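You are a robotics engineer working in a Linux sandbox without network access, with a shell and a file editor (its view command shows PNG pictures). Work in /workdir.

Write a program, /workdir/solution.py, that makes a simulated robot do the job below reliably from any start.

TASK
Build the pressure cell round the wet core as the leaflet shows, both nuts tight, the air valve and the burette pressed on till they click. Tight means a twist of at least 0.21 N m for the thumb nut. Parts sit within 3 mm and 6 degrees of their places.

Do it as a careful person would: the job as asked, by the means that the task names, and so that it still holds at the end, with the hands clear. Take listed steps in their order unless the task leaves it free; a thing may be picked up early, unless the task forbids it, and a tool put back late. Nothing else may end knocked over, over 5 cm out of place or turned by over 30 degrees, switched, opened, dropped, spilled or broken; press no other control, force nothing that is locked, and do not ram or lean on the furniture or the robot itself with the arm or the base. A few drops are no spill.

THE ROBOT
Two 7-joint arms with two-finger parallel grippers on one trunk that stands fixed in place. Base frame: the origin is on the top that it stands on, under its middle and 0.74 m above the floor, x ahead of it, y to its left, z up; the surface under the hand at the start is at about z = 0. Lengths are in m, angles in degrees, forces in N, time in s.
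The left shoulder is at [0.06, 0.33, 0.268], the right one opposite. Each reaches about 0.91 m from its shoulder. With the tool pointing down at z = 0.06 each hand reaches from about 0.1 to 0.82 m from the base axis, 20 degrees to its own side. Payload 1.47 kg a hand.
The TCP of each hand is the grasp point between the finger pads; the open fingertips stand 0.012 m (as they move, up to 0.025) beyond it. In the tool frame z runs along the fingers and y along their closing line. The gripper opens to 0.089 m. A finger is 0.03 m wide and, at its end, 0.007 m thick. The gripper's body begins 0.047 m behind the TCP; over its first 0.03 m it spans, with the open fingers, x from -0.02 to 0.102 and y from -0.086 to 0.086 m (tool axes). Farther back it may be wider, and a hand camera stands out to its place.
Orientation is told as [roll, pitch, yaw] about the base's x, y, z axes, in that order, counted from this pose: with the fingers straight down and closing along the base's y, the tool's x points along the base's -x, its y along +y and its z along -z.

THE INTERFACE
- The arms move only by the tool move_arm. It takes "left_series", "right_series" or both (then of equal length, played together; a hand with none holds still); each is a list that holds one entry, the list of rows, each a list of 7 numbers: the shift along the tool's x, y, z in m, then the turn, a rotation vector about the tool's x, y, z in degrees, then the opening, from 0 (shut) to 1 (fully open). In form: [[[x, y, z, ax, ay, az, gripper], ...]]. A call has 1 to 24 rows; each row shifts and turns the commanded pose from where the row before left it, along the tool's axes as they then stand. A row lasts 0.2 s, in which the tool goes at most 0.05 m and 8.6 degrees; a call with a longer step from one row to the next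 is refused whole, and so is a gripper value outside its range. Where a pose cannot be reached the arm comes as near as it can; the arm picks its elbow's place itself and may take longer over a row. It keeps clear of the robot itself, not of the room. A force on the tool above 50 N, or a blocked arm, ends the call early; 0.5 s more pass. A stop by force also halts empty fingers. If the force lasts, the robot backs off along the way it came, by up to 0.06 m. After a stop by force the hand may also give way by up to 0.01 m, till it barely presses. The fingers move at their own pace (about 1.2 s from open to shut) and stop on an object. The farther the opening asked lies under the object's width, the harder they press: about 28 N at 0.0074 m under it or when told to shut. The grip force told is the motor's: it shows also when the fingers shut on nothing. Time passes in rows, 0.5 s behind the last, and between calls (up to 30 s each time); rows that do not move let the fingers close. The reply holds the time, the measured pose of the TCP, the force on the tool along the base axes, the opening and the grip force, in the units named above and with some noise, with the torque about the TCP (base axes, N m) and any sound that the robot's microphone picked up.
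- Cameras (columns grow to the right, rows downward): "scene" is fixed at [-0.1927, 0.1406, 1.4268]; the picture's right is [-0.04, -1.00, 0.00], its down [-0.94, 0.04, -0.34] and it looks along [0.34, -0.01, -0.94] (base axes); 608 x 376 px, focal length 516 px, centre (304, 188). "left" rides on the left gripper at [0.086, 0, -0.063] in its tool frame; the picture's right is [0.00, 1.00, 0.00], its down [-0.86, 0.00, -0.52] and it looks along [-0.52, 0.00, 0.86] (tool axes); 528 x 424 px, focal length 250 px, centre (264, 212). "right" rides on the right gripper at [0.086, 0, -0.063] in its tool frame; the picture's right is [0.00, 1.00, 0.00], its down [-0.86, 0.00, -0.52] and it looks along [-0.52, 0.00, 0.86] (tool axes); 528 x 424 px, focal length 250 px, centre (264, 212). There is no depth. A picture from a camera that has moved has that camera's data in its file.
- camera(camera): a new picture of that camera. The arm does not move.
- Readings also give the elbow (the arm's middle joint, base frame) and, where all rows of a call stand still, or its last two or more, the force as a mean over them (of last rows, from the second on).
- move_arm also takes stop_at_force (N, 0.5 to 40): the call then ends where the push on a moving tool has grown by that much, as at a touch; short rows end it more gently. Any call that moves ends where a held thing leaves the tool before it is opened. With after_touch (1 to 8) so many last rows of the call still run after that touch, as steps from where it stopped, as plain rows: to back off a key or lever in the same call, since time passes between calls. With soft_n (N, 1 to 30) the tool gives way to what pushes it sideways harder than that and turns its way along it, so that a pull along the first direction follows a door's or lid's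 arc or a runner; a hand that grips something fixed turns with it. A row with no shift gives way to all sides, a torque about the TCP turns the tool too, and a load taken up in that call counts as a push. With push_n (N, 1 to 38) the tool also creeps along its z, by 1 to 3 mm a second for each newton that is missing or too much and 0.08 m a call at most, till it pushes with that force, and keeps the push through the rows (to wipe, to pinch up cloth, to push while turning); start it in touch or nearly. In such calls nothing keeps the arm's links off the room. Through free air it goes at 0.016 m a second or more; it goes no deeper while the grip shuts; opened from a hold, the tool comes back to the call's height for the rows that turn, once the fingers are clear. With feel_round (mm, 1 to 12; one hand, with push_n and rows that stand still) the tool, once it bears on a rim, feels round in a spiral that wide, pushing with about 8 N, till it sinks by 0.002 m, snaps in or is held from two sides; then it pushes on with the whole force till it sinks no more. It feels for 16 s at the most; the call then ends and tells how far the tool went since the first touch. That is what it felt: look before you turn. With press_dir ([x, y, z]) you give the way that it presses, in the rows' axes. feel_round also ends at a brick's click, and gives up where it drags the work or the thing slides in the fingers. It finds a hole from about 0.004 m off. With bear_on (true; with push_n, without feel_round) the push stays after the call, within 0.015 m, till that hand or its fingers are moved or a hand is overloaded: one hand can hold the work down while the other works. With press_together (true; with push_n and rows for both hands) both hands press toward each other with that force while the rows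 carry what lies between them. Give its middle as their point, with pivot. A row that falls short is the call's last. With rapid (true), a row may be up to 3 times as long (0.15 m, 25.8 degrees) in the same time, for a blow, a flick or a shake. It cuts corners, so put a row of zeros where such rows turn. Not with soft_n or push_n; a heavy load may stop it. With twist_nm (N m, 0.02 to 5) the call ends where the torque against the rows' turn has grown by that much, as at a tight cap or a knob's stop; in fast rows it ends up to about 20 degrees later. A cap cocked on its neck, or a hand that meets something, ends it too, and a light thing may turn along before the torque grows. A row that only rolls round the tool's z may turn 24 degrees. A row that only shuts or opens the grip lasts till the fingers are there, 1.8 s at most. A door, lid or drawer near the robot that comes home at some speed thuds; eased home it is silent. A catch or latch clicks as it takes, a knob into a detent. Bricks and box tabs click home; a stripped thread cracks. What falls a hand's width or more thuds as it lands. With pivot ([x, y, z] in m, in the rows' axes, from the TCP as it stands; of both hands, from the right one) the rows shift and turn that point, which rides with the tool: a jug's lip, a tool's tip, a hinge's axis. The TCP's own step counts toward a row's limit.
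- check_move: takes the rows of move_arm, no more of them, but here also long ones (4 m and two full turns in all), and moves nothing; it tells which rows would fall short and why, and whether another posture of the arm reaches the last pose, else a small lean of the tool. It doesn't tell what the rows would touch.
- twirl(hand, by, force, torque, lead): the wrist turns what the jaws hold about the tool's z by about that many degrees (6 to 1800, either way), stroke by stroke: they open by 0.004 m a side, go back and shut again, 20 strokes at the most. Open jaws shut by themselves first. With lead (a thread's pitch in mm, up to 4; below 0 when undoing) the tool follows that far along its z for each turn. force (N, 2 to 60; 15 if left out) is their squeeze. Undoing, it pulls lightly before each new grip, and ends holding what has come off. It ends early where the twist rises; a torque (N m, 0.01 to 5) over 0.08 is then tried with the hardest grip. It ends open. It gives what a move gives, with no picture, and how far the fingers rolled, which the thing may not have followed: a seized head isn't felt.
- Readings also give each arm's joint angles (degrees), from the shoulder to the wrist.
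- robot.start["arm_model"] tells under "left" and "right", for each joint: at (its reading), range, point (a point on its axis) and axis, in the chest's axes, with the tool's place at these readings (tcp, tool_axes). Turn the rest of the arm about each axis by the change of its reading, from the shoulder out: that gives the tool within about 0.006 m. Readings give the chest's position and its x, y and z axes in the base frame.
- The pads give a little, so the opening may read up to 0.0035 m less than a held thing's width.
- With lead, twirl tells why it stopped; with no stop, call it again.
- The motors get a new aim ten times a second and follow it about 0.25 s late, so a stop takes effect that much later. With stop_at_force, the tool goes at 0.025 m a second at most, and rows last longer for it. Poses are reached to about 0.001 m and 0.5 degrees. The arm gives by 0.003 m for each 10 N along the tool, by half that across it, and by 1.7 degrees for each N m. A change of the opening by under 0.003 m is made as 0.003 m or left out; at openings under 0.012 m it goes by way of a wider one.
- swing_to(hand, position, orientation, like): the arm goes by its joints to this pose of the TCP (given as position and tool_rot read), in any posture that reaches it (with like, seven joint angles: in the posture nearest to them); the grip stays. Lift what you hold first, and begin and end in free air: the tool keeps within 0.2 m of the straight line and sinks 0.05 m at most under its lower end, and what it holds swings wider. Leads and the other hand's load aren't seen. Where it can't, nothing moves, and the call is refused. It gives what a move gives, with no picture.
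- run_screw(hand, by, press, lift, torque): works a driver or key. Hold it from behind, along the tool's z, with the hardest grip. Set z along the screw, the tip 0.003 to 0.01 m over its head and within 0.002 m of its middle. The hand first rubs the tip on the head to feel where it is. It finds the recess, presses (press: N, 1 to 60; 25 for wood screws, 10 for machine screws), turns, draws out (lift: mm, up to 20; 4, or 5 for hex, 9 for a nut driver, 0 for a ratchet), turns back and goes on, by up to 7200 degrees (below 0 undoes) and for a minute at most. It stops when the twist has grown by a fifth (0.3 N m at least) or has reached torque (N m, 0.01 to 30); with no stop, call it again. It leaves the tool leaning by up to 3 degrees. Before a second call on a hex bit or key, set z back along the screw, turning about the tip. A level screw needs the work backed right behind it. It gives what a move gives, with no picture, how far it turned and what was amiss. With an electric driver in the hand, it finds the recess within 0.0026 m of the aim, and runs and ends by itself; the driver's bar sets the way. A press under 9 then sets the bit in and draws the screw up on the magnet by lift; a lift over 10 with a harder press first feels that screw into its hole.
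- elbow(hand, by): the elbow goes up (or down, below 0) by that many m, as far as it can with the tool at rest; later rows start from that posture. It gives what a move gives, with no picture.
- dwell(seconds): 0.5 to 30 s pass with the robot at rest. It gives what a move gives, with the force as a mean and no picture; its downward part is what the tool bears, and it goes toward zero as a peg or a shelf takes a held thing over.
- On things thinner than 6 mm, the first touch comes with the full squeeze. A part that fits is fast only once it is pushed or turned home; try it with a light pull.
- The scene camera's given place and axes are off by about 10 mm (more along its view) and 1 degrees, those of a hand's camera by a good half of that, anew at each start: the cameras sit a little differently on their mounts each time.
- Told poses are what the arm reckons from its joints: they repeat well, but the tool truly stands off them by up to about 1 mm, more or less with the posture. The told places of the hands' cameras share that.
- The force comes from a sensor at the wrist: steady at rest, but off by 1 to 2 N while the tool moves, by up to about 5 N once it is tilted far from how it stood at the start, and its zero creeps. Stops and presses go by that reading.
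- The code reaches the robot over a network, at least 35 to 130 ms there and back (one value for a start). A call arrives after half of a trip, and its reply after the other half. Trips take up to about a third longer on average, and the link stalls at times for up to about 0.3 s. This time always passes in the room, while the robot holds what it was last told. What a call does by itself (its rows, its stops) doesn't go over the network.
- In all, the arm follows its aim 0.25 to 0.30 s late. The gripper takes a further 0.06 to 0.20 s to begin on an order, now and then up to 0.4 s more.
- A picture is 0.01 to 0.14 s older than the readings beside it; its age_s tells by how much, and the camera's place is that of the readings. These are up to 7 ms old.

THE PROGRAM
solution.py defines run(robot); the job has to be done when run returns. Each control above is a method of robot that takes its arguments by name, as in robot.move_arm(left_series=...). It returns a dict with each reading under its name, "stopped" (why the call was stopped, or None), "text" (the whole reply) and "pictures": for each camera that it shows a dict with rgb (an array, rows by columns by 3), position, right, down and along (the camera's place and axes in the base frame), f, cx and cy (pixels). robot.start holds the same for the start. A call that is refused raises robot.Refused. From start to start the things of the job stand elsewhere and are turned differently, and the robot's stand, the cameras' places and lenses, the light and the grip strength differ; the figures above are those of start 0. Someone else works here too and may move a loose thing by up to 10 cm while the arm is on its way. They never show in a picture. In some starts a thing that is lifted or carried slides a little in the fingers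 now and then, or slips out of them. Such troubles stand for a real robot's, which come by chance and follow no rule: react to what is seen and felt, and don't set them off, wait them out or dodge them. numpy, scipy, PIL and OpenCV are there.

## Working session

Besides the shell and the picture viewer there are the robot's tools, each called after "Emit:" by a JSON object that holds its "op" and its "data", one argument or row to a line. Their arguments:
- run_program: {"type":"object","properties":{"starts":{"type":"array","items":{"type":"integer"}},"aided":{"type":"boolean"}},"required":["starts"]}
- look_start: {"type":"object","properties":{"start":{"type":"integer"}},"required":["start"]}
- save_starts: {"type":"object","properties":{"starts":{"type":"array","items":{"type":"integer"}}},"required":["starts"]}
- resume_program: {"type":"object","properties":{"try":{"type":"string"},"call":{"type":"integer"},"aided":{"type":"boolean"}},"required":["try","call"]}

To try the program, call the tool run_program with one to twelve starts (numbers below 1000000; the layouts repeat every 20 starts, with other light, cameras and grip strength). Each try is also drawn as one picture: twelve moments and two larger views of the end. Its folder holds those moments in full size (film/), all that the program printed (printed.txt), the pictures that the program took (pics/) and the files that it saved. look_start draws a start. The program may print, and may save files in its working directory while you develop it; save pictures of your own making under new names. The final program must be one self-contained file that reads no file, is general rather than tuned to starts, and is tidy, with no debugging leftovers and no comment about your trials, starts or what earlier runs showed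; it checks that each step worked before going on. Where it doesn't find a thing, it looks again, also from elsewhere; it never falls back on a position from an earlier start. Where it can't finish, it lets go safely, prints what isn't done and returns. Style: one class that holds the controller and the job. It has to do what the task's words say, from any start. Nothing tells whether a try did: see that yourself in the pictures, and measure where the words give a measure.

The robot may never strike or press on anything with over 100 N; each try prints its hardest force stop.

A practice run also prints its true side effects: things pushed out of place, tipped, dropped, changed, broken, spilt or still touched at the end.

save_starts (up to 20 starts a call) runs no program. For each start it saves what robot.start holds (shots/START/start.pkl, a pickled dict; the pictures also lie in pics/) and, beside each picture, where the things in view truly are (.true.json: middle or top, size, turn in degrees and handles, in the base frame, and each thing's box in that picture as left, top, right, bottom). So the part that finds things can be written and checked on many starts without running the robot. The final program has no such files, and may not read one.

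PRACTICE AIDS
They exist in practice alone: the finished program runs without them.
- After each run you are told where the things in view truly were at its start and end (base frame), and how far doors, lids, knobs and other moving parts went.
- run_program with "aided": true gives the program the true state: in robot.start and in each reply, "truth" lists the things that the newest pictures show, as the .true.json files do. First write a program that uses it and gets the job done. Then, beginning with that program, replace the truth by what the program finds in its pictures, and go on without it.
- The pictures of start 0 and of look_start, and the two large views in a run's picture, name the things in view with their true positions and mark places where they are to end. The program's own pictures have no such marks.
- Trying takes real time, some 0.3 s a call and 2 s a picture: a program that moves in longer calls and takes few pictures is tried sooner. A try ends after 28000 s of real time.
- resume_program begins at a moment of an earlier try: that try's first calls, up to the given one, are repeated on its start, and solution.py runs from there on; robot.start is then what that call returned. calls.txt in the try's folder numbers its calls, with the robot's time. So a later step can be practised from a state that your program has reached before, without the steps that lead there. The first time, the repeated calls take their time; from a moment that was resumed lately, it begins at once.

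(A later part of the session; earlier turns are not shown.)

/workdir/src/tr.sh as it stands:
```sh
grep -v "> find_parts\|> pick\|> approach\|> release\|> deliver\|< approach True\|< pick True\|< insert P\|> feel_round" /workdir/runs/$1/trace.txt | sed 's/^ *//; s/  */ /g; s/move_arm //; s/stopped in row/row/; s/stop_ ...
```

View /workdir/v/m.png

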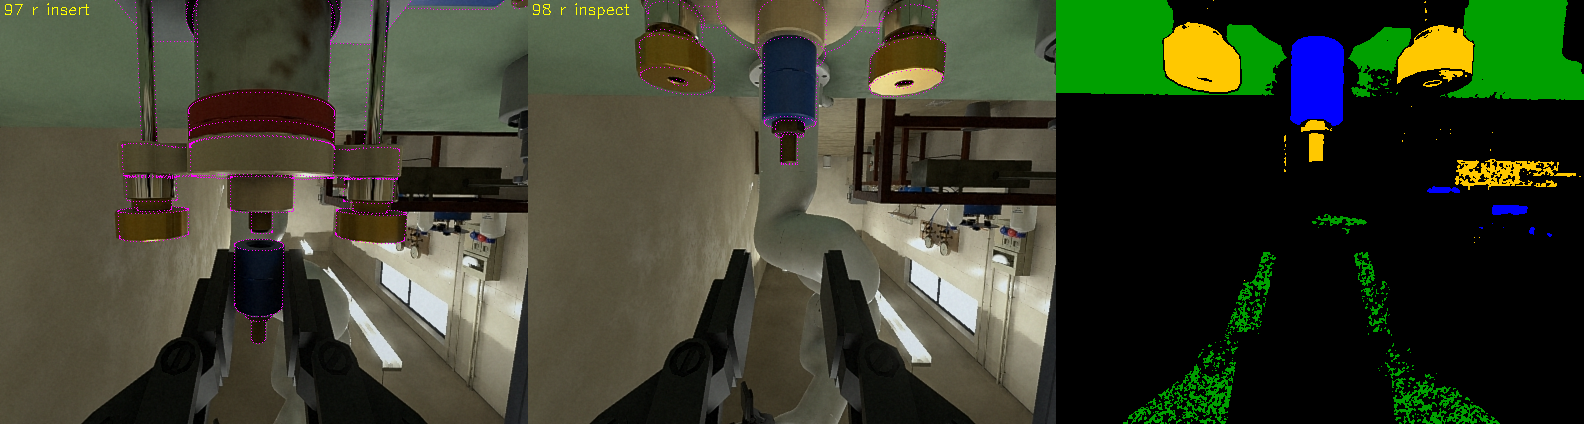

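```bash
cd /workdir/src; sh tr.sh 026_start155 120 | sed -n '/install (air valve/,/install (burette/p' | sed -n '/insert/,$p' | grep -v "^settle" | uniq | cut -c1-130; sed -n '345,352p' ../runs/026_start155/calls.txt | cut -c1-100; cat x_exp.py
```

```text
> insert (left,air valve,P[0.4139 0.1803 0.122 ]/0) t=788 #322 w=1870
load view90 shift [-1.02 0.22 1.47] turn [ 0. -2. -0.]
load view91 shift [ 0.02 -0.01 0. ] turn [-0. 0. 0.]
base fit [ 0.62 0.71 -0.55] -0.01 share 0.92
#329 {'f': 10} [0.4302, 0.1956, 0.1608] [-0.8, -48.6, -134.9] w 0.022 F [2.4, 1.1, -4.2] M [-0.42, 0.68, -0.11] {'stoppe
proud 10.1 side [0.41 0.06]
#332 {'f': 10} [0.4308, 0.1955, 0.1609] [-0.6, -48.3, -135.2] w 0.022 F [2.4, 1.2, -4.3] M [-0.44, 0.67, -0.1] {'stopped
proud 10.1 side [1.13 0.06]
#337 {'f': 10} [0.4301, 0.1964, 0.1607] [-1.0, -48.5, -134.7] w 0.022 F [2.2, 1.1, -3.8] M [-0.42, 0.7, -0.14] {'stopped
proud 10.0 side [0.31 0.93]
#342 {'f': 10} [0.4288, 0.1938, 0.1572] [-0.6, -48.6, -135.0] w 0.022 F [2.1, -1.8, -2.5] M [-0.49, 0.69, -0.11] {'stopp
proud 6.5 side [-0.93 -1.8 ]
> press_home (left,P[0.4146 0.181 0.1214]/0) t=812 #342 w=1952
#343 {'f': 14} [0.4295, 0.1943, 0.1528] [-0.6, -48.6, -135.2] w 0.022 F [3.1, -2.2, -6.6] M [-0.47, 0.63, -0.08] {'stopp
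proud 2.1 side [-0.28 -1.25]
#344 {'f': 20} [0.4293, 0.1941, 0.1513] [-0.6, -48.5, -134.9] w 0.022 F [2.2, -2.2, -3.3] M [-0.45, 0.61, -0.05] {'stopp
#345 {'f': 20} [0.4293, 0.194, 0.1512] [-0.7, -48.5, -135.1] w 0.022 F [2.3, -2.0, -3.2] M [-0.46, 0.68, -0.06] {'stoppe
< press_home True
> inspect (left,air valve,P[0.4146 0.181 0.1214]/0) t=820 #347 w=1978
match 0.76
measure (air valve,(view92)) P[0.4166 0.1814 0.1214]/0 0.7402
> install (burette,P[0.106 0. 0.028]/0) t=820 #348 w=1980
345 817.2 s move_arm
346 818.4 s move_arm
347 819.6 s move_arm
348 819.7 s camera
349 822.9 s swing_to
350 824.2 s move_arm
351 824.3 s camera
352 824.5 s check_move
def run(robot):
    import re
    robot=Spy(robot);st=restore(robot,'/workdir/runs/022_start98/state195.pkl');c=CellBuilder(robot)
    c.base,c.leaflet,c.walls,c.table,c.floor=st.base,st.leaflet,st.walls,st.table,0.15
    room=pickle.load(open('/workdir/src/room58.pkl','rb'))['parts']
    for p,t in zip(c.parts,room): p.pose=t['pose']
    part=min([p for p in c.parts if p.kind is SPACER],key=lambda p:p.pose[0,3]);print(part.pose[:2,3])
    for hand in HANDS:
        S=[Style(SPACER.hold,y,t*sg,a*sg) for t in (15,30,45,60,70) for a in (0,0.005) for sg,ys in ((-1,(135,165,195)),(1,(315,345,15))) for y in ys]
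        T=[c.grasp_pose(part,s) for s in S];M,Q=c.rate(hand,T,part,SPACER.hold,0.034);out=[]
        for s,t,m,q in zip(S,T,M,Q):
            if m<0: continue
            if not c.travel(hand,q,c.above(t,SPACER.hold)): out.append('%s notravel'%short(s));continue
            c.grip(hand,0.034)
            r=robot.r.check_move(**{hand+'_series':[np.array(c.rows_to(hand,t,0.02),float).tolist()]})['text']
            out.append('%s m%.1f tcp%s %s'%(short(s),m,(t[:3,3]*1000).round().astype(int).tolist(),re.findall(r'short by ([\d.]+)',r)[-1:] if 'fall short' in r else 'OK'))
        print(hand,' | '.join(out))
```

```bash
cd /workdir/src; ls; wc -l *.py | tail -50; cat h_job.py
```

```text
a_head.py
an.py
b_geom.py
c_move.py
cal.pkl
d_init.py
dev.py
e_plan.py
ed.py
f_see.py
fake.py
g_find.py
h_job.py
mk.sh
o1.txt
o2.txt
old
ov.py
room40.pkl
room41.pkl
room42.pkl
room43.pkl
room44.pkl
room45.pkl
room46.pkl
room47.pkl
room48.pkl
room49.pkl
room51.pkl
room52.pkl
room53.pkl
room54.pkl
room55.pkl
room56.pkl
room57.pkl
room58.pkl
room59.pkl
t10.py
t11.py
t12.py
t13.py
t14.py
t15.py
t16.py
t17.py
t18.py
t19.py
t2.py
t20.py
t21.py
t22.py
t23.py
t24.py
t25.py
t26.py
t27.py
t28.py
t29.py
t3.py
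t30.py
t31.py
t32.py
t33.py
t34.py
t35.py
t36.py
t37.py
t38.py
t4.py
t5.py
t5lib.py
t6.py
t7.py
t8.py
t9.py
tones.pkl
tr.sh
x_collect.py
x_dev.py
x_exp.py
x_surv.py
z_run.py
     8 ed.py
   154 f_see.py
    25 fake.py
   254 g_find.py
   265 h_job.py
     9 ov.py
    23 t10.py
    24 t11.py
    15 t12.py
    21 t13.py
    19 t14.py
    20 t15.py
    23 t16.py
     8 t17.py
    15 t18.py
    19 t19.py
    11 t2.py
    15 t20.py
    13 t21.py
    18 t22.py
    24 t23.py
    17 t24.py
    13 t25.py
    23 t26.py
     8 t27.py
    12 t28.py
    12 t29.py
    16 t3.py
    16 t30.py
    19 t31.py
    11 t32.py
    14 t33.py
     8 t34.py
    16 t35.py
    17 t36.py
     7 t37.py
    17 t38.py
    26 t4.py
    16 t5.py
    10 t5lib.py
    17 t6.py
    15 t7.py
    42 t8.py
    25 t9.py
    68 x_collect.py
    84 x_dev.py
    17 x_exp.py
     4 x_surv.py
     4 z_run.py
  2298 total

    # ------------------------------------------------------------ handling

    def holds(self, hand, part):
        return abs(self.width(hand) - part.hold.width) < 0.003 + 0.05 * part.hold.width

    def in_reach(self, hand, goal):
        series = [np.array(self.rows_to(hand, goal, 0.02), float).tolist()]
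        return "fall short" not in self.robot.check_move(**{hand + "_series": series})["text"]

    def close_in(self, hand, part, style):
        """Lowers the open fingers round a part, measuring it on the way; False where that comes to nothing."""
        planned, views = part.pose, []
        for lift in (0.06, 0, 0):
            views.append(self.look(hand))
            self.recheck(views[-1])
            if part.pose is None:
                return False
            if self.measure(part, views[-2:], (7, 5, 3, 2)) < 0.25 or length((part.pose - planned)[:3, 3]) > 0.012:
                self.lose(part, planned)
                return False
            tool = self.grasp_pose(part, style)
            if lift and not self.in_reach(hand, tool):
                return False
            tool = pose(z=lift) @ tool
            self.move(hand, tool, 0.03 if lift else 0.005, force=8 * (lift == 0), rest=2 * (lift > 0))
            if length((self.tool(hand) - tool)[:3, 3]) > 0.002:
                return False
        return True

    def approach(self, hand, part, style, posture):
        """Brings the open fingers round a part; where that fails, the hand stays clear of it."""
        part.hold = style.hold
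        above = self.above(self.grasp_pose(part, style), part.hold)
        if not self.travel(hand, posture, above):
            return False
        self.grip(hand, part.hold.wide)
        if self.close_in(hand, part, style):
            return True
        self.move(hand, pose(z=max(above[2, 3] - self.tool(hand)[2, 3], 0)) @ self.arms[hand].aim)
        return False

    def pick(self, hand, part, style, posture):
        """Takes a part and lifts it; False where that comes to nothing."""
        if not self.approach(hand, part, style, posture):
            return False
        self.grip(hand, 0)
        if self.holds(hand, part):
            self.measure(part, [self.look(hand)], (7, 5, 3, 2, 2), gripped=True)
            part.grasp, self.arms[hand].load, self.views = inverse(self.tool(hand)) @ part.pose, part, []
        else:
            self.grip(hand, part.hold.wide)
            self.lose(part, part.pose, fallen=True)
        self.rise(hand, part.hold)
        return part.grasp is not None

    def look_at_load(self, hand):
        """Takes a picture and measures in it how the held part sits in the fingers."""
        part, view = self.arms[hand].load, self.look(hand)
        held = view.frame @ part.grasp
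        pivot = view.frame @ pose(*(part.grasp @ pose(z=part.hold.pinch))[:3, 3])
        spin, others = 0.02 * (part.kind is HEAD), self.bodies()
        slid, share = self.fit(held, part.shape, [view], [0.002, 0.0005, 0, 0, 0, spin], (9, 6, 4, 3, 2), others, pivot)
        if length((slid - held)[:3, 3] @ view.frame[:3, :3:2]) > 0.0007 or share < 0.5:
            fits = [self.fit(pose(z=-drop) @ held, part.shape, [view], [0.002, 0.0004, 0.003, 0.003, 0.06, spin],
                             (12, 9, 6, 4, 3, 2), others, pose(z=-drop) @ pivot) for drop in (0, 0.006, 0.012, 0.018)]
            slid = next(frame for frame, share in fits if share > max(best for _, best in fits) - 0.15)
        part.grasp = inverse(view.frame) @ slid
        view.fingers.append((slid, part.shape))
        return view

    def proud(self, hand, goal):
        """How far the held part stands over its goal."""
        return (self.tool(hand) @ self.arms[hand].load.grasp - goal)[2, 3]

    def push_down(self, hand, way, force):
        return self.move(hand, pose(z=-way) @ self.arms[hand].aim, 0.002, force)

    def tap_in(self, hand, goal, taps):
        """Taps on a seat, and round it, till the held part sinks in; True if it does."""
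        part = self.arms[hand].load
        kind, tool = part.kind, goal @ inverse(part.grasp)
        near = 0.012 if kind is SPACER else 0.0068 if kind in CLICKING else min(0.0025, kind.lead / 2)
        for tap in taps:
            offset = self.settle(hand, pose(z=kind.lead + 0.003) @ tap @ tool)
            self.move(hand, pose(z=-0.004) @ offset @ tap @ tool, 0.0015, force=10 if kind in CLICKING else 4)
            proud = self.proud(hand, goal)
            if kind not in CLICKING and min(near, 0.0045) < proud < kind.lead - 0.0035:
                self.push_down(hand, proud + 0.005, 12)
            if not self.holds(hand, part):
                break
            if self.clicked or self.proud(hand, goal) < near:
                return True
            self.move(hand, pose(z=kind.lead + 0.003 - self.proud(hand, goal)) @ self.arms[hand].aim, 0.005)
        return False

    def press_home(self, hand, goal):
        """Presses the held part on, harder and harder, till it clicks."""
        for force in (14, 20, 26, 32, 38):
            self.push_down(hand, 0.016, force)
            if self.clicked:
                self.push_down(hand, 0.012, force)
            if self.clicked or self.proud(hand, goal) < -0.004:
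                break
        return self.clicked

    def insert(self, hand, part, goal):
        """Lowers the held part onto its seat; returns the seat as it was measured, or None."""
        kind, views, place = part.kind, [self.look_at_load(hand)], inverse(self.base) @ goal
        for count in (7, 18, len(TAPS)):
            self.move(hand, pose(z=kind.lead + 0.006) @ goal @ inverse(part.grasp), 0.03, rest=2)
            if not self.holds(hand, part):
                break
            views, self.clicked = [views[0], self.look_at_load(hand)], False
            goal = self.fit(self.base, BASE, views, [0.002, 0.002, 0.001, 0.001, 0.001, 0.005], (6, 4, 3, 2, 2),
                            self.bodies(), pose(*goal[:3, 3]))[0] @ place
            if self.tap_in(hand, goal, TAPS[:count]) and (kind not in CLICKING or self.press_home(hand, goal)):
                return goal
            self.move(hand, pose(z=kind.lead + 0.006 - self.proud(hand, goal)) @ self.arms[hand].aim, 0.005)
        return None

    def release(self, hand, frame):
        """Lets the held part go where it is, and draws back."""
        arm = self.arms[hand]
        part, arm.load = arm.load, None
        part.pose, part.grasp, part.askew, part.fallen, self.views = frame, None, False, True, []
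        self.grip(hand, part.hold.wide - 0.005)
        self.rise(hand, part.hold)

    def inspect(self, hand, part, goal):
        """Checks in a new picture that a part is in its place on the base."""
        view, part.pose = self.look(hand), goal
        score = self.match([(view, self.uncovered(view, []))], goal, part.shape, 0.002, mounted=True)[0]
        if score > 0.2 and self.measure(part, [view], (5, 3, 2)) > 0.25:
            part.seated = length((part.pose - goal)[:3, 3]) < 0.003
        else:
            self.lose(part, goal, fallen=True)

    def deliver(self, hand, part, seat):
        """Takes the held part to its seat or, failing that, to a clear spot or back."""
        for goals in chain(self.destinations(part, seat), [part.pose[None]]):
            for _, goal, posture in self.placings(hand, part, part.hold, part.grasp, goals)[:9:3]:
                if not self.holds(hand, part):
                    break
                if not self.travel(hand, posture, self.above(goal @ inverse(part.grasp), part.hold)):
                    continue
                if not self.in_reach(hand, goal @ inverse(part.grasp)):
                    continue
                if goal[2, 3] < seat[2, 3] - 0.001 or length((goal - seat)[:2, 3]) > 0.01:
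                    self.look_at_load(hand)
                    self.move(hand, pose(z=0.015) @ goal @ inverse(part.grasp), 0.03)
                    self.push_down(hand, 0.025, 4)
                    if self.holds(hand, part):
                        return self.release(hand, goal)
                    break
                goal = self.insert(hand, part, goal)
                if goal is not None:
                    self.release(hand, goal)
                    return self.inspect(hand, part, goal)
                self.rise(hand, part.hold)
                break
        if self.holds(hand, part):
            raise Unfinished(f"the {part.kind.name} could not be set down")
        place = self.tool(hand)
        self.release(hand, None)
        self.lose(part, place, fallen=True)

    # ----------------------------------------------------------------- job

    def install(self, kind, place):
        """Puts one part of a kind in its place on the base."""
        shunned, hand = set(), "left"
        for _ in range(10):
            parts = [part for part in self.parts if part.kind is kind and not part.seated]
            self.find_parts(hand, parts)
            part = min(parts, key=lambda part: part.pose is None)
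            if part.pose is None:
                raise Unfinished(f"the {kind.name} was not found")
            way, before = self.plan(part, self.base @ place, shunned), part.pose
            if way is None:
                self.lose(part, before, fallen=True)
                shunned.clear()
                continue
            hand, style, posture = way
            if self.pick(hand, part, style, posture):
                self.deliver(hand, part, self.base @ place)
            if part.pose is None or length((part.pose - before)[:3, 3]) > 0.015:
                shunned.clear()
            else:
                shunned |= {(hand, style._replace(yaw=(style.yaw + turn) % 360, tilt=style.tilt + lean))
                            for turn in (-30, -15, 0, 15, 30) for lean in (-5, 0, 5)}
            if part.seated:
                return
        raise Unfinished(f"the {kind.name} could not be brought into its place")

    def reach_nut(self, nut):
        """Brings a hand's open fingers round a nut on its stud; returns that hand and the posture over it."""
        styles = [Style(NUT.hold, yaw) for yaw in YAWS]
        tools, options = [self.grasp_pose(nut, style) for style in styles], []
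        for hand in HANDS:
            merits, postures = self.rate(hand, tools, nut, NUT.hold, NUT.hold.wide)
            bonus = np.maximum(merits, 0).mean() - 0.15 * self.arms[hand].parked
            ways = [(merit + bonus - abs(posture[6]) / 300, hand, style, posture)
                    for merit, style, posture in zip(merits, styles, postures) if merit > 0]
            options += sorted(ways, key=first, reverse=True)[:6:3]
        for _, hand, style, posture in sorted(options, key=first, reverse=True):
            if self.approach(hand, nut, style, posture):
                return hand, posture, self.grasp_pose(nut, style)
            if nut.pose is None:
                break
        raise Unfinished("a thumb nut could not be reached")

    def twirl(self, nut, degrees):
        """Turns a nut on by up to so many degrees; returns how far the fingers went and whether it is tight."""
        if nut.reach is None:
            hand, posture, tool = self.reach_nut(nut)
        else:
            hand, posture, tool = nut.reach
            if not (self.travel(hand, posture, self.above(tool, NUT.hold))
                    and self.move(hand, pose(z=0.02) @ tool) and self.move(hand, tool, 0.005, force=8)):
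                raise Unfinished("a thumb nut could not be reached")
        rolled, stopped = 0, None
        while degrees - rolled > 20 and not stopped:
            self.reply = self.robot.twirl(hand=hand, by=min(degrees - rolled, 1800), force=20, torque=TIGHT,
                                          lead=THREAD_MM)
            rolled, stopped = rolled + abs(self.reply["fingers rolled"]), self.reply["stopped"]
        sunk = pose(z=-rolled / 360 * THREAD_MM / 1000)
        nut.pose, nut.reach = sunk @ nut.pose, (hand, posture, sunk @ tool)
        self.arms[hand].aim = self.tool(hand)
        self.grip(hand, NUT.hold.wide)
        self.rise(hand, NUT.hold)
        return rolled, stopped

    def tighten(self):
        """Runs both nuts down evenly, so that the head stays level, till neither turns any more."""
        nuts = [part for part in self.parts if part.kind is NUT]
        for nut in nuts:
            self.twirl(nut, FREE_RUN)
        for _ in range(8):
            results = [self.twirl(nut, 240) for nut in nuts]
            if all(stopped and rolled < 60 for rolled, stopped in results):
                return
        raise Unfinished("the thumb nuts did not come tight")

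    def stand_back(self):
        """Sets down what is still held and draws both arms back."""
        for hand in sorted(HANDS, key=lambda hand: self.arms[hand].parked):
            part = self.arms[hand].load
            if part:
                self.push_down(hand, self.tool(hand)[2, 3], 4)
                self.release(hand, self.tool(hand) @ part.grasp)
            self.park(hand)

    def build(self):
        steps = [(f"fit the {kind.name}", self.install, kind, pose(x, 0, z)) for kind in KINDS for x, z in kind.seats]
        steps.insert(-len(CLICKING), ("tighten the thumb nuts", self.tighten))
        steps.insert(0, ("find the base", self.learn_room))
        try:
            while steps:
                _, action, *arguments = steps[0]
                action(*arguments)
                steps.pop(0)
        except (Unfinished, self.robot.Refused) as trouble:
            print(f"Stopped: {trouble}. Not done: {', '.join(step[0] for step in steps)}.")
        self.stand_back()
```

```bash
cd /workdir/src; cat a_head.py d_init.py b_geom.py
```

```text
"""Builds the pressure cell round the wet core, in the order of the leaflet.

Poses are 4x4 matrices in the base frame. A shape is a list of solids in its
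own frame, and a body is a (pose, shape) pair. The same shapes serve to find
things in pictures and to keep the arms clear of them.
"""
from collections import namedtuple
from dataclasses import make_dataclass
from itertools import chain, islice, product
from operator import itemgetter
from types import SimpleNamespace

import cv2
import numpy as np
from scipy.sparse.csgraph import dijkstra
from scipy.spatial.transform import Rotation

Solid = namedtuple("Solid", "middle half bore paint")

# A pixel carries one bit for each paint that it may show. The ranges are those of
# its lightness, redness and blueness, as logarithms against the green table.
TABLE, PAPER, BLUE, GREY, TAN, CREAM, BRASS, YELLOW, RED, BLACK, SOIL, STEEL, ANY = (1 << bit for bit in range(13))
TONES = {PAPER: ((-0.3, 2), (0.08, 0.22), (0.06, 0.24)), BLUE: ((-3, 2), (-2, 0.12), (0.38, 3)),
         GREY: ((-1.5, 0.6), (0, 0.15), (0.1, 0.32)), TAN: ((-1.1, 0.5), (0.25, 0.42), (-0.34, -0.08)),
         CREAM: ((-0.8, 2), (0.13, 0.31), (-0.22, 0.1)), BRASS: ((-2, 2), (0.05, 0.55), (-3, -0.28)),
         RED: ((-3, 1), (0.68, 3), (-0.6, 0.3)), BLACK: ((-4, -0.65), (-0.2, 0.22), (-0.35, 0.3)),
         SOIL: ((-2, -0.3), (0.42, 0.7), (-0.55, -0.1)), STEEL: ((-1.4, 2), (0.05, 0.3), (-0.28, 0.32)),
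         YELLOW: ((-1.2, 1), (0.15, 0.45), (-3, -0.4))}
GREENS = np.linspace(-0.24, 0.12, 37), np.linspace(-0.52, -0.16, 37)
CELL = 0.004
GROUND = np.stack(np.meshgrid(np.arange(-0.2, 1.0, CELL), np.arange(-0.6, 0.8, CELL), 0), -1)[:, :, 0]


def box(x0, x1, y0, y1, z0, z1, paint=ANY):
    low, high = np.array([x0, y0, z0], float), np.array([x1, y1, z1], float)
    return Solid((low + high) / 2, abs(high - low) / 2, None, paint)


def tube(radius, z0, z1, paint=ANY, bore=0.0, x=0.0):
    return box(x - radius, x + radius, -radius, radius, z0, z1, paint)._replace(bore=bore)


def pose(x=0.0, y=0.0, z=0.0, yaw=0.0, pitch=0.0, roll=0.0):
    result = np.eye(4)
    result[:3, :3] = Rotation.from_euler("xyz", [roll, pitch, yaw], degrees=True).as_matrix()
    result[:3, 3] = x, y, z
    return result


def nudge(step):
    """The pose of a shift and a rotation vector."""
    result = np.eye(4)
    result[:3, :3] = Rotation.from_rotvec(step[3:]).as_matrix()
    result[:3, 3] = step[:3]
    return result


def carry(frame, points):
    return points @ np.swapaxes(frame[..., :3, :3], -1, -2) + frame[..., None, :3, 3]


def length(vectors):
    return np.linalg.norm(vectors, axis=-1)


def extent(shape):
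    return max(length(solid.middle) + length(solid.half) for solid in shape)


def height(shape):
    return max(solid.middle[2] + solid.half[2] for solid in shape)


def heading(vector):
    return np.degrees(np.arctan2(vector[1], vector[0]))


def wrap(degrees):
    return (degrees + 180) % 360 - 180


def about(point, change):
    """A change of pose, taken about a point in the room's axes."""
    return pose(*point) @ change @ pose(*-point)


inverse, first = np.linalg.inv, itemgetter(0)

HANDS = ("left", "right")
DOWN = pose(pitch=180)
FULL_OPENING = 0.0889
YAWS = range(0, 360, 15)
ARM_BALLS = 27
STUD_X, PORT_X = 0.0475, 0.106
THREAD_MM, FREE_RUN, TIGHT = 1.0, 1900, 0.3
TAPS = [np.eye(4)] + [pose(yaw=360 * i / count) @ pose(radius) @ pose(yaw=-360 * i / count)
                      for radius, count in ((0.001, 6), (0.0019, 11), (0.0028, 16)) for i in range(count)]

REST = np.array([0.0, -52, 0, 107, 0, 125, 0])
SURVEY = (("right", 0.42, 0.08, 70), ("right", 0.13, -0.14, 170), ("left", 0.55, 0.28, -60),
          ("left", 0.28, 0.48, -120), ("left", 0.2, 0.15, -150))
WIDER_SURVEY = (("left", 0.72, 0.3, 0), ("left", 0.55, 0.55, 30), ("right", 0.3, -0.2, 100),
                ("right", 0.05, -0.12, 150), ("left", 0.1, 0.15, -120), ("right", 0.45, 0.1, 0))

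FOOT = [tube(0.066, 0, 0.02), box(-0.125, -0.04, -0.055, 0.055, 0, 0.055)]
POST = [tube(0.046, 0, 0.04), box(-0.04, 0.04, -0.03, 0.03, 0.04, 0.085),
        box(-0.125, 0.055, -0.026, 0.026, 0.085, 0.115), box(-0.02, 0.016, -0.017, 0.017, 0.115, 1.2)]
BASE = [box(-0.075, 0.1357, -0.05, 0.05, 0, 0.007, BLUE),
        box(-0.063, 0.063, -0.0385, 0.0385, 0.007, 0.033, GREY), tube(0.0284, 0.0328, 0.033, GREY),
        tube(0.013, 0.007, 0.026, x=PORT_X), tube(0.003, 0.026, 0.037, x=PORT_X),
        tube(0.003, 0.033, 0.126, x=STUD_X), tube(0.003, 0.033, 0.126, x=-STUD_X),
        box(-0.098, -0.075, -0.012, 0.012, 0, 0.004), box(0.1357, 0.1587, -0.012, 0.012, 0, 0.004)]
SHEET = [box(-0.21, 0.21, 0, 0.3, -0.002, 0, PAPER)]
SHEET_LEAN, SHEET_FOLD = pose(roll=62), pose(y=0.3, roll=-141)

# pinch: the height on the axis that the pads take; low: how far over the part's lowest point the fingertips
# stay; width and wide: the opening on it and round it; wall: how far off the axis a ring is taken;
# final: whether the part can go onto its seat in this hold, or only be shifted.
Hold = namedtuple("Hold", "pinch low width wide wall final", defaults=(0, True))
# yaw: the side from which the tool comes; tilt: its lean about the closing line; aside: its shift along the pads.
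Style = namedtuple("Style", "hold yaw tilt aside", defaults=(0, 0))
# seats: (x, z) of its foot on the base; lead: how far over its seat it meets what it goes into or onto.
Kind = make_dataclass("Kind", "name shape hold seats lead".split(), eq=False)

DISC = Kind("porous disc", [tube(0.0268, 0, 0.0105, TAN)], Hold(0.008, 0.0055, 0.053, 0.067), [(0, 0.030)], 0.004)
SLEEVE = Kind("seal sleeve", [tube(0.030, 0, 0.0145, BLACK, 0.0278)],
              Hold(0.012, 0.0085, 0.007, 0.022, 0.0266), [(0, 0.034)], 0.0065)
CORE = Kind("wet core", [tube(0.0267, 0, 0.050, STEEL), tube(0.025, 0.0499, 0.0503, SOIL)],
            Hold(0.036, 0.024, 0.053, 0.067), [(0, 0.041)], 0.0075)
COLLAR = Kind("seal collar", [tube(0.030, 0.0085, 0.013, RED, 0.0225), tube(0.030, 0, 0.0085, RED, 0.028)],
              Hold(0.011, 0.009, 0.013, 0.028, 0.0234), [(0, 0.0825)], 0.0085)
HEAD = Kind("cell head", [tube(0.030, 0, 0.012, CREAM), tube(0.014, 0.012, 0.026, CREAM),
                          tube(0.0048, 0.026, 0.036), box(-0.04, 0.04, -0.0065, 0.0065, 0.0004, 0.0116, CREAM),
                          *(tube(0.011, 0, 0.012, CREAM, 0.0036, x) for x in (STUD_X, -STUD_X))],
            Hold(0.02, 0.014, 0.028, 0.042), [(0, 0.096)], 0.031)
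SPACER = Kind("spacer", [tube(0.010, 0, 0.0098, STEEL, 0.004)],
              Hold(0.007, 0.002, 0.020, 0.034), [(STUD_X, 0.108), (-STUD_X, 0.108)], 0.019)
NUT = Kind("thumb nut", [tube(0.014, 0.005, 0.016, BRASS, 0.0032), tube(0.007, 0, 0.005, BRASS, 0.0032)],
           Hold(0.010, 0.003, 0.027, 0.041), [(STUD_X, 0.124), (-STUD_X, 0.124)], 0.003)
VALVE = Kind("air valve", [tube(0.011, 0, 0.028, BLUE), tube(0.006, 0.028, 0.033, BRASS),
                           tube(0.0034, 0.033, 0.045, BRASS)], Hold(0.024, 0.008, 0.022, 0.036), [(0, 0.122)], 0.01)
BURETTE = Kind("burette", [tube(0.013, 0, 0.02, BRASS), tube(0.0085, 0.02, 0.12), tube(0.0096, 0.12, 0.128, YELLOW)],
               Hold(0.085, 0.068, 0.017, 0.04), [(PORT_X, 0.028)], 0.01)
VALVE_BY_ENDS = Hold(0.0225, 0.002, 0.045, 0.057, final=False)
SHALLOW = (DISC, SLEEVE, COLLAR)
KINDS = (DISC, SLEEVE, CORE, COLLAR, HEAD, SPACER, NUT, VALVE, BURETTE)
CLICKING = (VALVE, BURETTE)
SEARCH_ORDER = (HEAD, CORE, DISC, COLLAR, SLEEVE, VALVE, BURETTE, NUT, SPACER)


class Unfinished(Exception):
    """A step that could not be done."""


class CellBuilder:
    """The controller and the job."""

    def __init__(self, robot):
        self.robot, self.reply = robot, robot.start
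        self.chest = np.array(robot.start["chest position"], float)
        self.arms = {}
        for hand, side in zip(HANDS, (1, -1)):
            model = robot.start["arm_model"][hand]
            self.arms[hand] = SimpleNamespace(
                model=model, side=side, shoulder=self.chest + model["point"][1], aim=self.tool(hand),
                opening=min(self.width(hand), FULL_OPENING), load=None, parked=False,
                mount=inverse(self.tool(hand)) @ self.camera_pose(robot.start["pictures"][hand]))
        self.greens = dict.fromkeys(("scene", *HANDS), 0)
        self.overview = self.make_view("scene", robot.start["pictures"]["scene"])
        self.base = self.leaflet = None
        self.table = np.ones(GROUND.shape[:2], bool)
        self.floor, self.clicked = 0.28, False
        self.walls, self.views = [], []
        self.parts = [SimpleNamespace(kind=kind, shape=kind.shape, hold=kind.hold, pose=None, last=None, grasp=None,
                                      reach=None, fallen=False, askew=False, seated=False)
                      for kind in SEARCH_ORDER for _ in kind.seats]

    @staticmethod
    def camera_pose(picture):
        result = pose(*picture["position"])
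        axes = np.transpose([picture["right"], picture["down"], picture["along"]])
        result[:3, :3] = Rotation.from_matrix(axes).as_matrix()
        return result

    def fixtures(self):
        """The robot's own stand and, once it is found, the leaflet."""
        result = [(np.eye(4), POST)] + [(pose(*arm.shoulder[:2]), FOOT) for arm in self.arms.values()]
        if self.leaflet is not None:
            result += [(self.leaflet, SHEET), (self.leaflet @ SHEET_FOLD, SHEET)]
        return result

    def bodies(self, without=()):
        """What stands on the table, as far as it is known."""
        result = [(part.pose, part.shape) for part in self.parts
                  if part.pose is not None and part.grasp is None and not any(part is skipped for skipped in without)]
        return result + self.fixtures() + [(self.base, BASE)] * (self.base is not None)

    # ------------------------------------------------------------ geometry

    @staticmethod
    def distance(points, bodies):
        """Signed distance from each point to the nearest of the bodies."""
        nearest = np.full(points.shape[:-1], 1.0)
        for frame, shape in bodies:
            local = (points - frame[:3, 3]) @ frame[:3, :3]
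            near = length(local) < extent(shape) + 0.15
            local, least = local[near], nearest[near]
            for middle, half, bore, _ in shape:
                out = abs(local - middle)
                if bore is None:
                    out -= half
                else:
                    radius = length(out[:, :2])
                    side = np.maximum(radius - half[0], bore - radius if bore else -1)
                    out = np.stack([side, out[:, 2] - half[2]], -1)
                least = np.minimum(least, length(np.maximum(out, 0)) + np.minimum(out.max(-1), 0))
            nearest[near] = least
        return nearest

    @staticmethod
    def trace(eye, rays, bodies, grow=0.0):
        """After how many lengths each ray from the eye meets a body, grown by so much, and the paint there."""
        depths, paints = np.full(len(rays), np.inf), np.zeros(len(rays), np.uint16)
        units = rays / length(rays)[:, None]
        for frame, shape in bodies:
            origin = (eye - frame[:3, 3]) @ frame[:3, :3]
            passing = origin @ origin - (units @ (frame[:3, 3] - eye)) ** 2
            near = np.flatnonzero(passing < (extent(shape) + abs(grow)) ** 2)
            ray = rays[near] @ frame[:3, :3] + 1e-12
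            flat = (ray[:, :2] ** 2).sum(1)
            for middle, half, bore, paint in shape if len(near) else ():
                start = origin - middle
                a, b = (-half - grow - start) / ray, (half + grow - start) / ray
                enter, leave = np.maximum(np.minimum(a, b).max(1), 0), np.maximum(a, b).min(1)
                if bore is not None:
                    closest = -(ray[:, :2] @ start[:2]) / flat
                    miss = start[:2] @ start[:2] - closest ** 2 * flat
                    outer, inner = (np.sqrt(np.maximum(r * r - miss, 0) / flat)
                                    for r in (half[0] + grow, max(bore - grow, 0) if bore else 0))
                    enter, leave = np.maximum(enter, closest - outer), np.minimum(leave, closest + outer)
                    enter = np.where(abs(enter - closest) < inner, closest + inner, enter)
                hit = (enter < leave) & (enter < depths[near]) & (half.min() + grow > 0)
                depths[near[hit]], paints[near[hit]] = enter[hit], paint
        return depths, paints

    @staticmethod
    def balls(shape):
        """Rows of (x, y, z, radius) that roughly fill a shape."""
        rows = []
        for middle, half, bore, _ in shape:
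            radius = half.min()
            spans = [np.linspace(radius - h, h - radius, int(np.ceil(1.2 * (h / radius - 1))) + 1) for h in half]
            rows += [[*(middle + at), radius] for at in product(*spans)
                     if bore is None or np.hypot(*at[:2]) <= half[0] - radius + 0.002]
        return np.array(rows)

    @staticmethod
    def fingertip(opening):
        """How far the fingertips stand beyond the TCP."""
        return np.sqrt(0.055 ** 2 - (opening / 2 - 0.009) ** 2) - 0.03

    def finger_shape(self, opening):
        pad, tip = opening / 2, self.fingertip(opening)
        return [solid for side in (-1, 1) for solid in (
            box(-0.015, 0.015, side * pad, side * (pad + 0.007), tip - 0.016, tip),
            box(-0.015, 0.015, side * pad, side * (pad + 0.0135), tip - 0.055, tip - 0.014),
            box(-0.016, 0.016, side * (pad + 0.006), side * (pad + 0.028), tip - 0.07, tip - 0.042),
            box(-0.016, 0.016, side * (pad + 0.012), side * (pad + 0.045), -0.085, -0.042))]

    def hand_shape(self, hand, opening):
        x, y, z = self.arms[hand].mount[:3, 3]
        return self.finger_shape(opening) + [
            box(-0.023, 0.023, -0.052, 0.052, -0.1, -0.047), box(-0.038, 0.038, -0.04, 0.04, -0.17, -0.085),
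            box(-0.058, -0.03, -0.019, 0.019, -0.122, -0.08), box(0.03, x, -0.012, 0.012, -0.14, -0.1),
            box(x - 0.025, x + 0.025, y - 0.025, y + 0.025, z - 0.045, z + 0.012)]

    # ---------------------------------------------------------- kinematics

    def forward(self, hand, joints):
        """Tool poses, joint axes and points on these axes for rows of joint angles."""
        model = self.arms[hand].model
        turn = np.tile(np.eye(3), (len(joints), 1, 1))
        shift = np.tile(self.chest, (len(joints), 1))
        axes, points = [], []
        for axis, point, angle in zip(model["axis"], model["point"], np.radians(joints - model["at"]).T):
            axes.append(turn @ axis)
            points.append(turn @ point + shift)
            turn = Rotation.from_rotvec(axes[-1] * angle[:, None]).as_matrix() @ turn
            shift = points[-1] - turn @ point
        tool = np.tile(np.eye(4), (len(joints), 1, 1))
        tool[:, :3, :3] = turn @ np.transpose(model["tool_axes"])
        tool[:, :3, 3] = turn @ model["tcp"] + shift
        return tool, np.stack(axes, 1), np.stack(points, 1)

    def postures(self, hand, goals, seeds=None):
        """Joint angles with the elbow up for each tool pose; NaN where there are none."""
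        arm, goals = self.arms[hand], np.array(goals)
        low, high = np.transpose(arm.model["range"])
        result = np.full((len(goals), 7), np.nan)
        for forearm in (0, 70, -70) if seeds is None else (None,):
            todo = np.isnan(result[:, 0]) & ((not forearm) | (goals[:, 2, 2] > -0.99))
            goal = goals[todo]
            if not len(goal):
                continue
            if seeds is None:
                wrist = goal[:, :3, 3] - 0.25 * goal[:, :3, 2] - arm.shoulder
                joints = np.tile([0.0, 0, 0, 110, forearm, 70, 0], (len(goal), 1))
                joints[:, 0] = -arm.side * heading(wrist.T)
                twist = np.swapaxes(self.forward(hand, joints)[0], 1, 2)[:, :3, :3] @ goal[:, :3, :3]
                joints[:, 6] = heading(twist[:, :2, 1].T) - 90
                joints[:, 6] *= -arm.side
            else:
                joints = np.nan_to_num(seeds)
            for _ in range(30):
                tool, axes, points = self.forward(hand, joints)
                turn = Rotation.from_matrix(goal[:, :3, :3] @ np.swapaxes(tool[:, :3, :3], 1, 2)).as_rotvec()
                error = np.hstack([goal[:, :3, 3] - tool[:, :3, 3], 0.3 * turn])
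                if length(error).max() < 2e-4:
                    break
                slope = np.concatenate([np.cross(axes, tool[:, None, :3, 3] - points), 0.3 * axes], -1)
                slope[:, 2] = 0
                step = slope @ np.linalg.solve(np.swapaxes(slope, 1, 2) @ slope + 1e-4 * np.eye(6), error[..., None])
                joints += np.degrees(step[..., 0] / np.maximum(abs(step).max(1) / 0.5, 1))
            if seeds is None:
                joints = wrap(joints)
            good = (length(error) < 1e-3) & (joints > low + 4).all(1) & (joints < high - 4).all(1)
            good &= (joints[:, 3] > 28) & (abs(joints[:, 4]) < 115)
            result[np.flatnonzero(todo)[good]] = joints[good]
        return result

    def arm_balls(self, hand, joints, opening, load=None):
        """Ball middles for each posture, and radii, from the arm's foot out to the fingers and their load."""
        tool, axes, points = self.forward(hand, joints)
        side, along = self.arms[hand].side, tool[:, :3, 2]
        shoulder, elbow, wrist, flange = (points[:, i] for i in (1, 3, 5, 6))
        upper = (points[:, 2] - shoulder) / 0.293
        fore = axes[:, 4] * np.sign((axes[:, 4] * (wrist - elbow)).sum(1))[:, None]
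        bulge1, bulge3, bulge5 = -0.07 * side * axes[:, 1], 0.075 * side * axes[:, 3], 0.055 * side * axes[:, 5]
        links = [(shoulder * [1, 1, 0], shoulder, 6, 0.052),
                 (shoulder + bulge1, shoulder + bulge1 + 0.12 * upper, 3, 0.05),
                 (shoulder + 0.14 * upper, shoulder + 0.24 * upper, 3, 0.05),
                 (elbow, elbow + bulge3, 2, 0.046),
                 (wrist - 0.25 * fore + bulge3, wrist - 0.25 * fore, 2, 0.046),
                 (wrist - 0.2 * fore, wrist - 0.15 * fore, 2, 0.044),
                 (wrist - 0.1 * fore + bulge5, wrist + bulge5, 3, 0.04),
                 (wrist, flange - 0.11 * along, 2, 0.046),
                 (flange - 0.06 * along, flange + 0.06 * along, 4, 0.042)]
        gripper = self.balls(self.hand_shape(hand, opening))
        middles = [np.linspace(a, b, count, axis=1) for a, b, count, _ in links] + [carry(tool, gripper[:, :3])]
        radii = [np.full(count, radius) for _, _, count, radius in links] + [gripper[:, 3]]
        if load:
            filling = self.balls(load[1])
            middles.append(carry(tool @ load[0], filling[:, :3]))
            radii.append(filling[:, 3])
        return np.concatenate(middles, 1), np.concatenate(radii)

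    @staticmethod
    def ball_gap(middles, radii, other_middles, other_radii):
        squares = ((middles ** 2).sum(-1)[..., None] + (other_middles ** 2).sum(-1)[..., None, :]
                   - 2 * middles @ np.swapaxes(other_middles, -1, -2))
        return (np.sqrt(np.maximum(squares, 0)) - radii[:, None] - other_radii).min((-1, -2))

    def clearance(self, hand, joints, opening, load=None, without=(), planning=False, floor=0.0):
        """The least gap to the room, the things and the robot itself in each posture; -1 for none.

        Down at the work, where no floor is given, the fingers' gaps count threefold.
        In planning, the other arm is taken to be parked.
        """
        result = np.full(len(joints), -1.0)
        valid = ~np.isnan(joints).any(1)
        if not valid.any():
            return result
        middles, radii = self.arm_balls(hand, joints[valid], opening, load)
        moving, slim = middles[:, 6:], radii[6:] < 0.009
        gaps = self.distance(moving, self.bodies(without))
        for normal, offset in self.walls:
            gaps = np.minimum(gaps, offset - moving[..., :2] @ normal)
        gaps[:, 6:] = np.minimum(gaps, moving[..., 2] - floor + 0.05 * slim)[:, 6:]
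        gaps -= radii[6:]
        gaps[:, slim] *= 1 if floor else 3
        own = self.ball_gap(middles[:, 18:], radii[18:], middles[:, :12], radii[:12])
        other = self.other(hand)
        posture = REST if planning and not self.arms[other].parked else self.joints(other)
        other_middles, other_radii = self.arm_balls(other, posture[None], self.arms[other].opening)
        foreign = self.ball_gap(middles, radii, other_middles[0], other_radii)
        result[valid] = np.minimum(gaps.min(1), np.minimum(own, foreign - 0.03))
        return result
```

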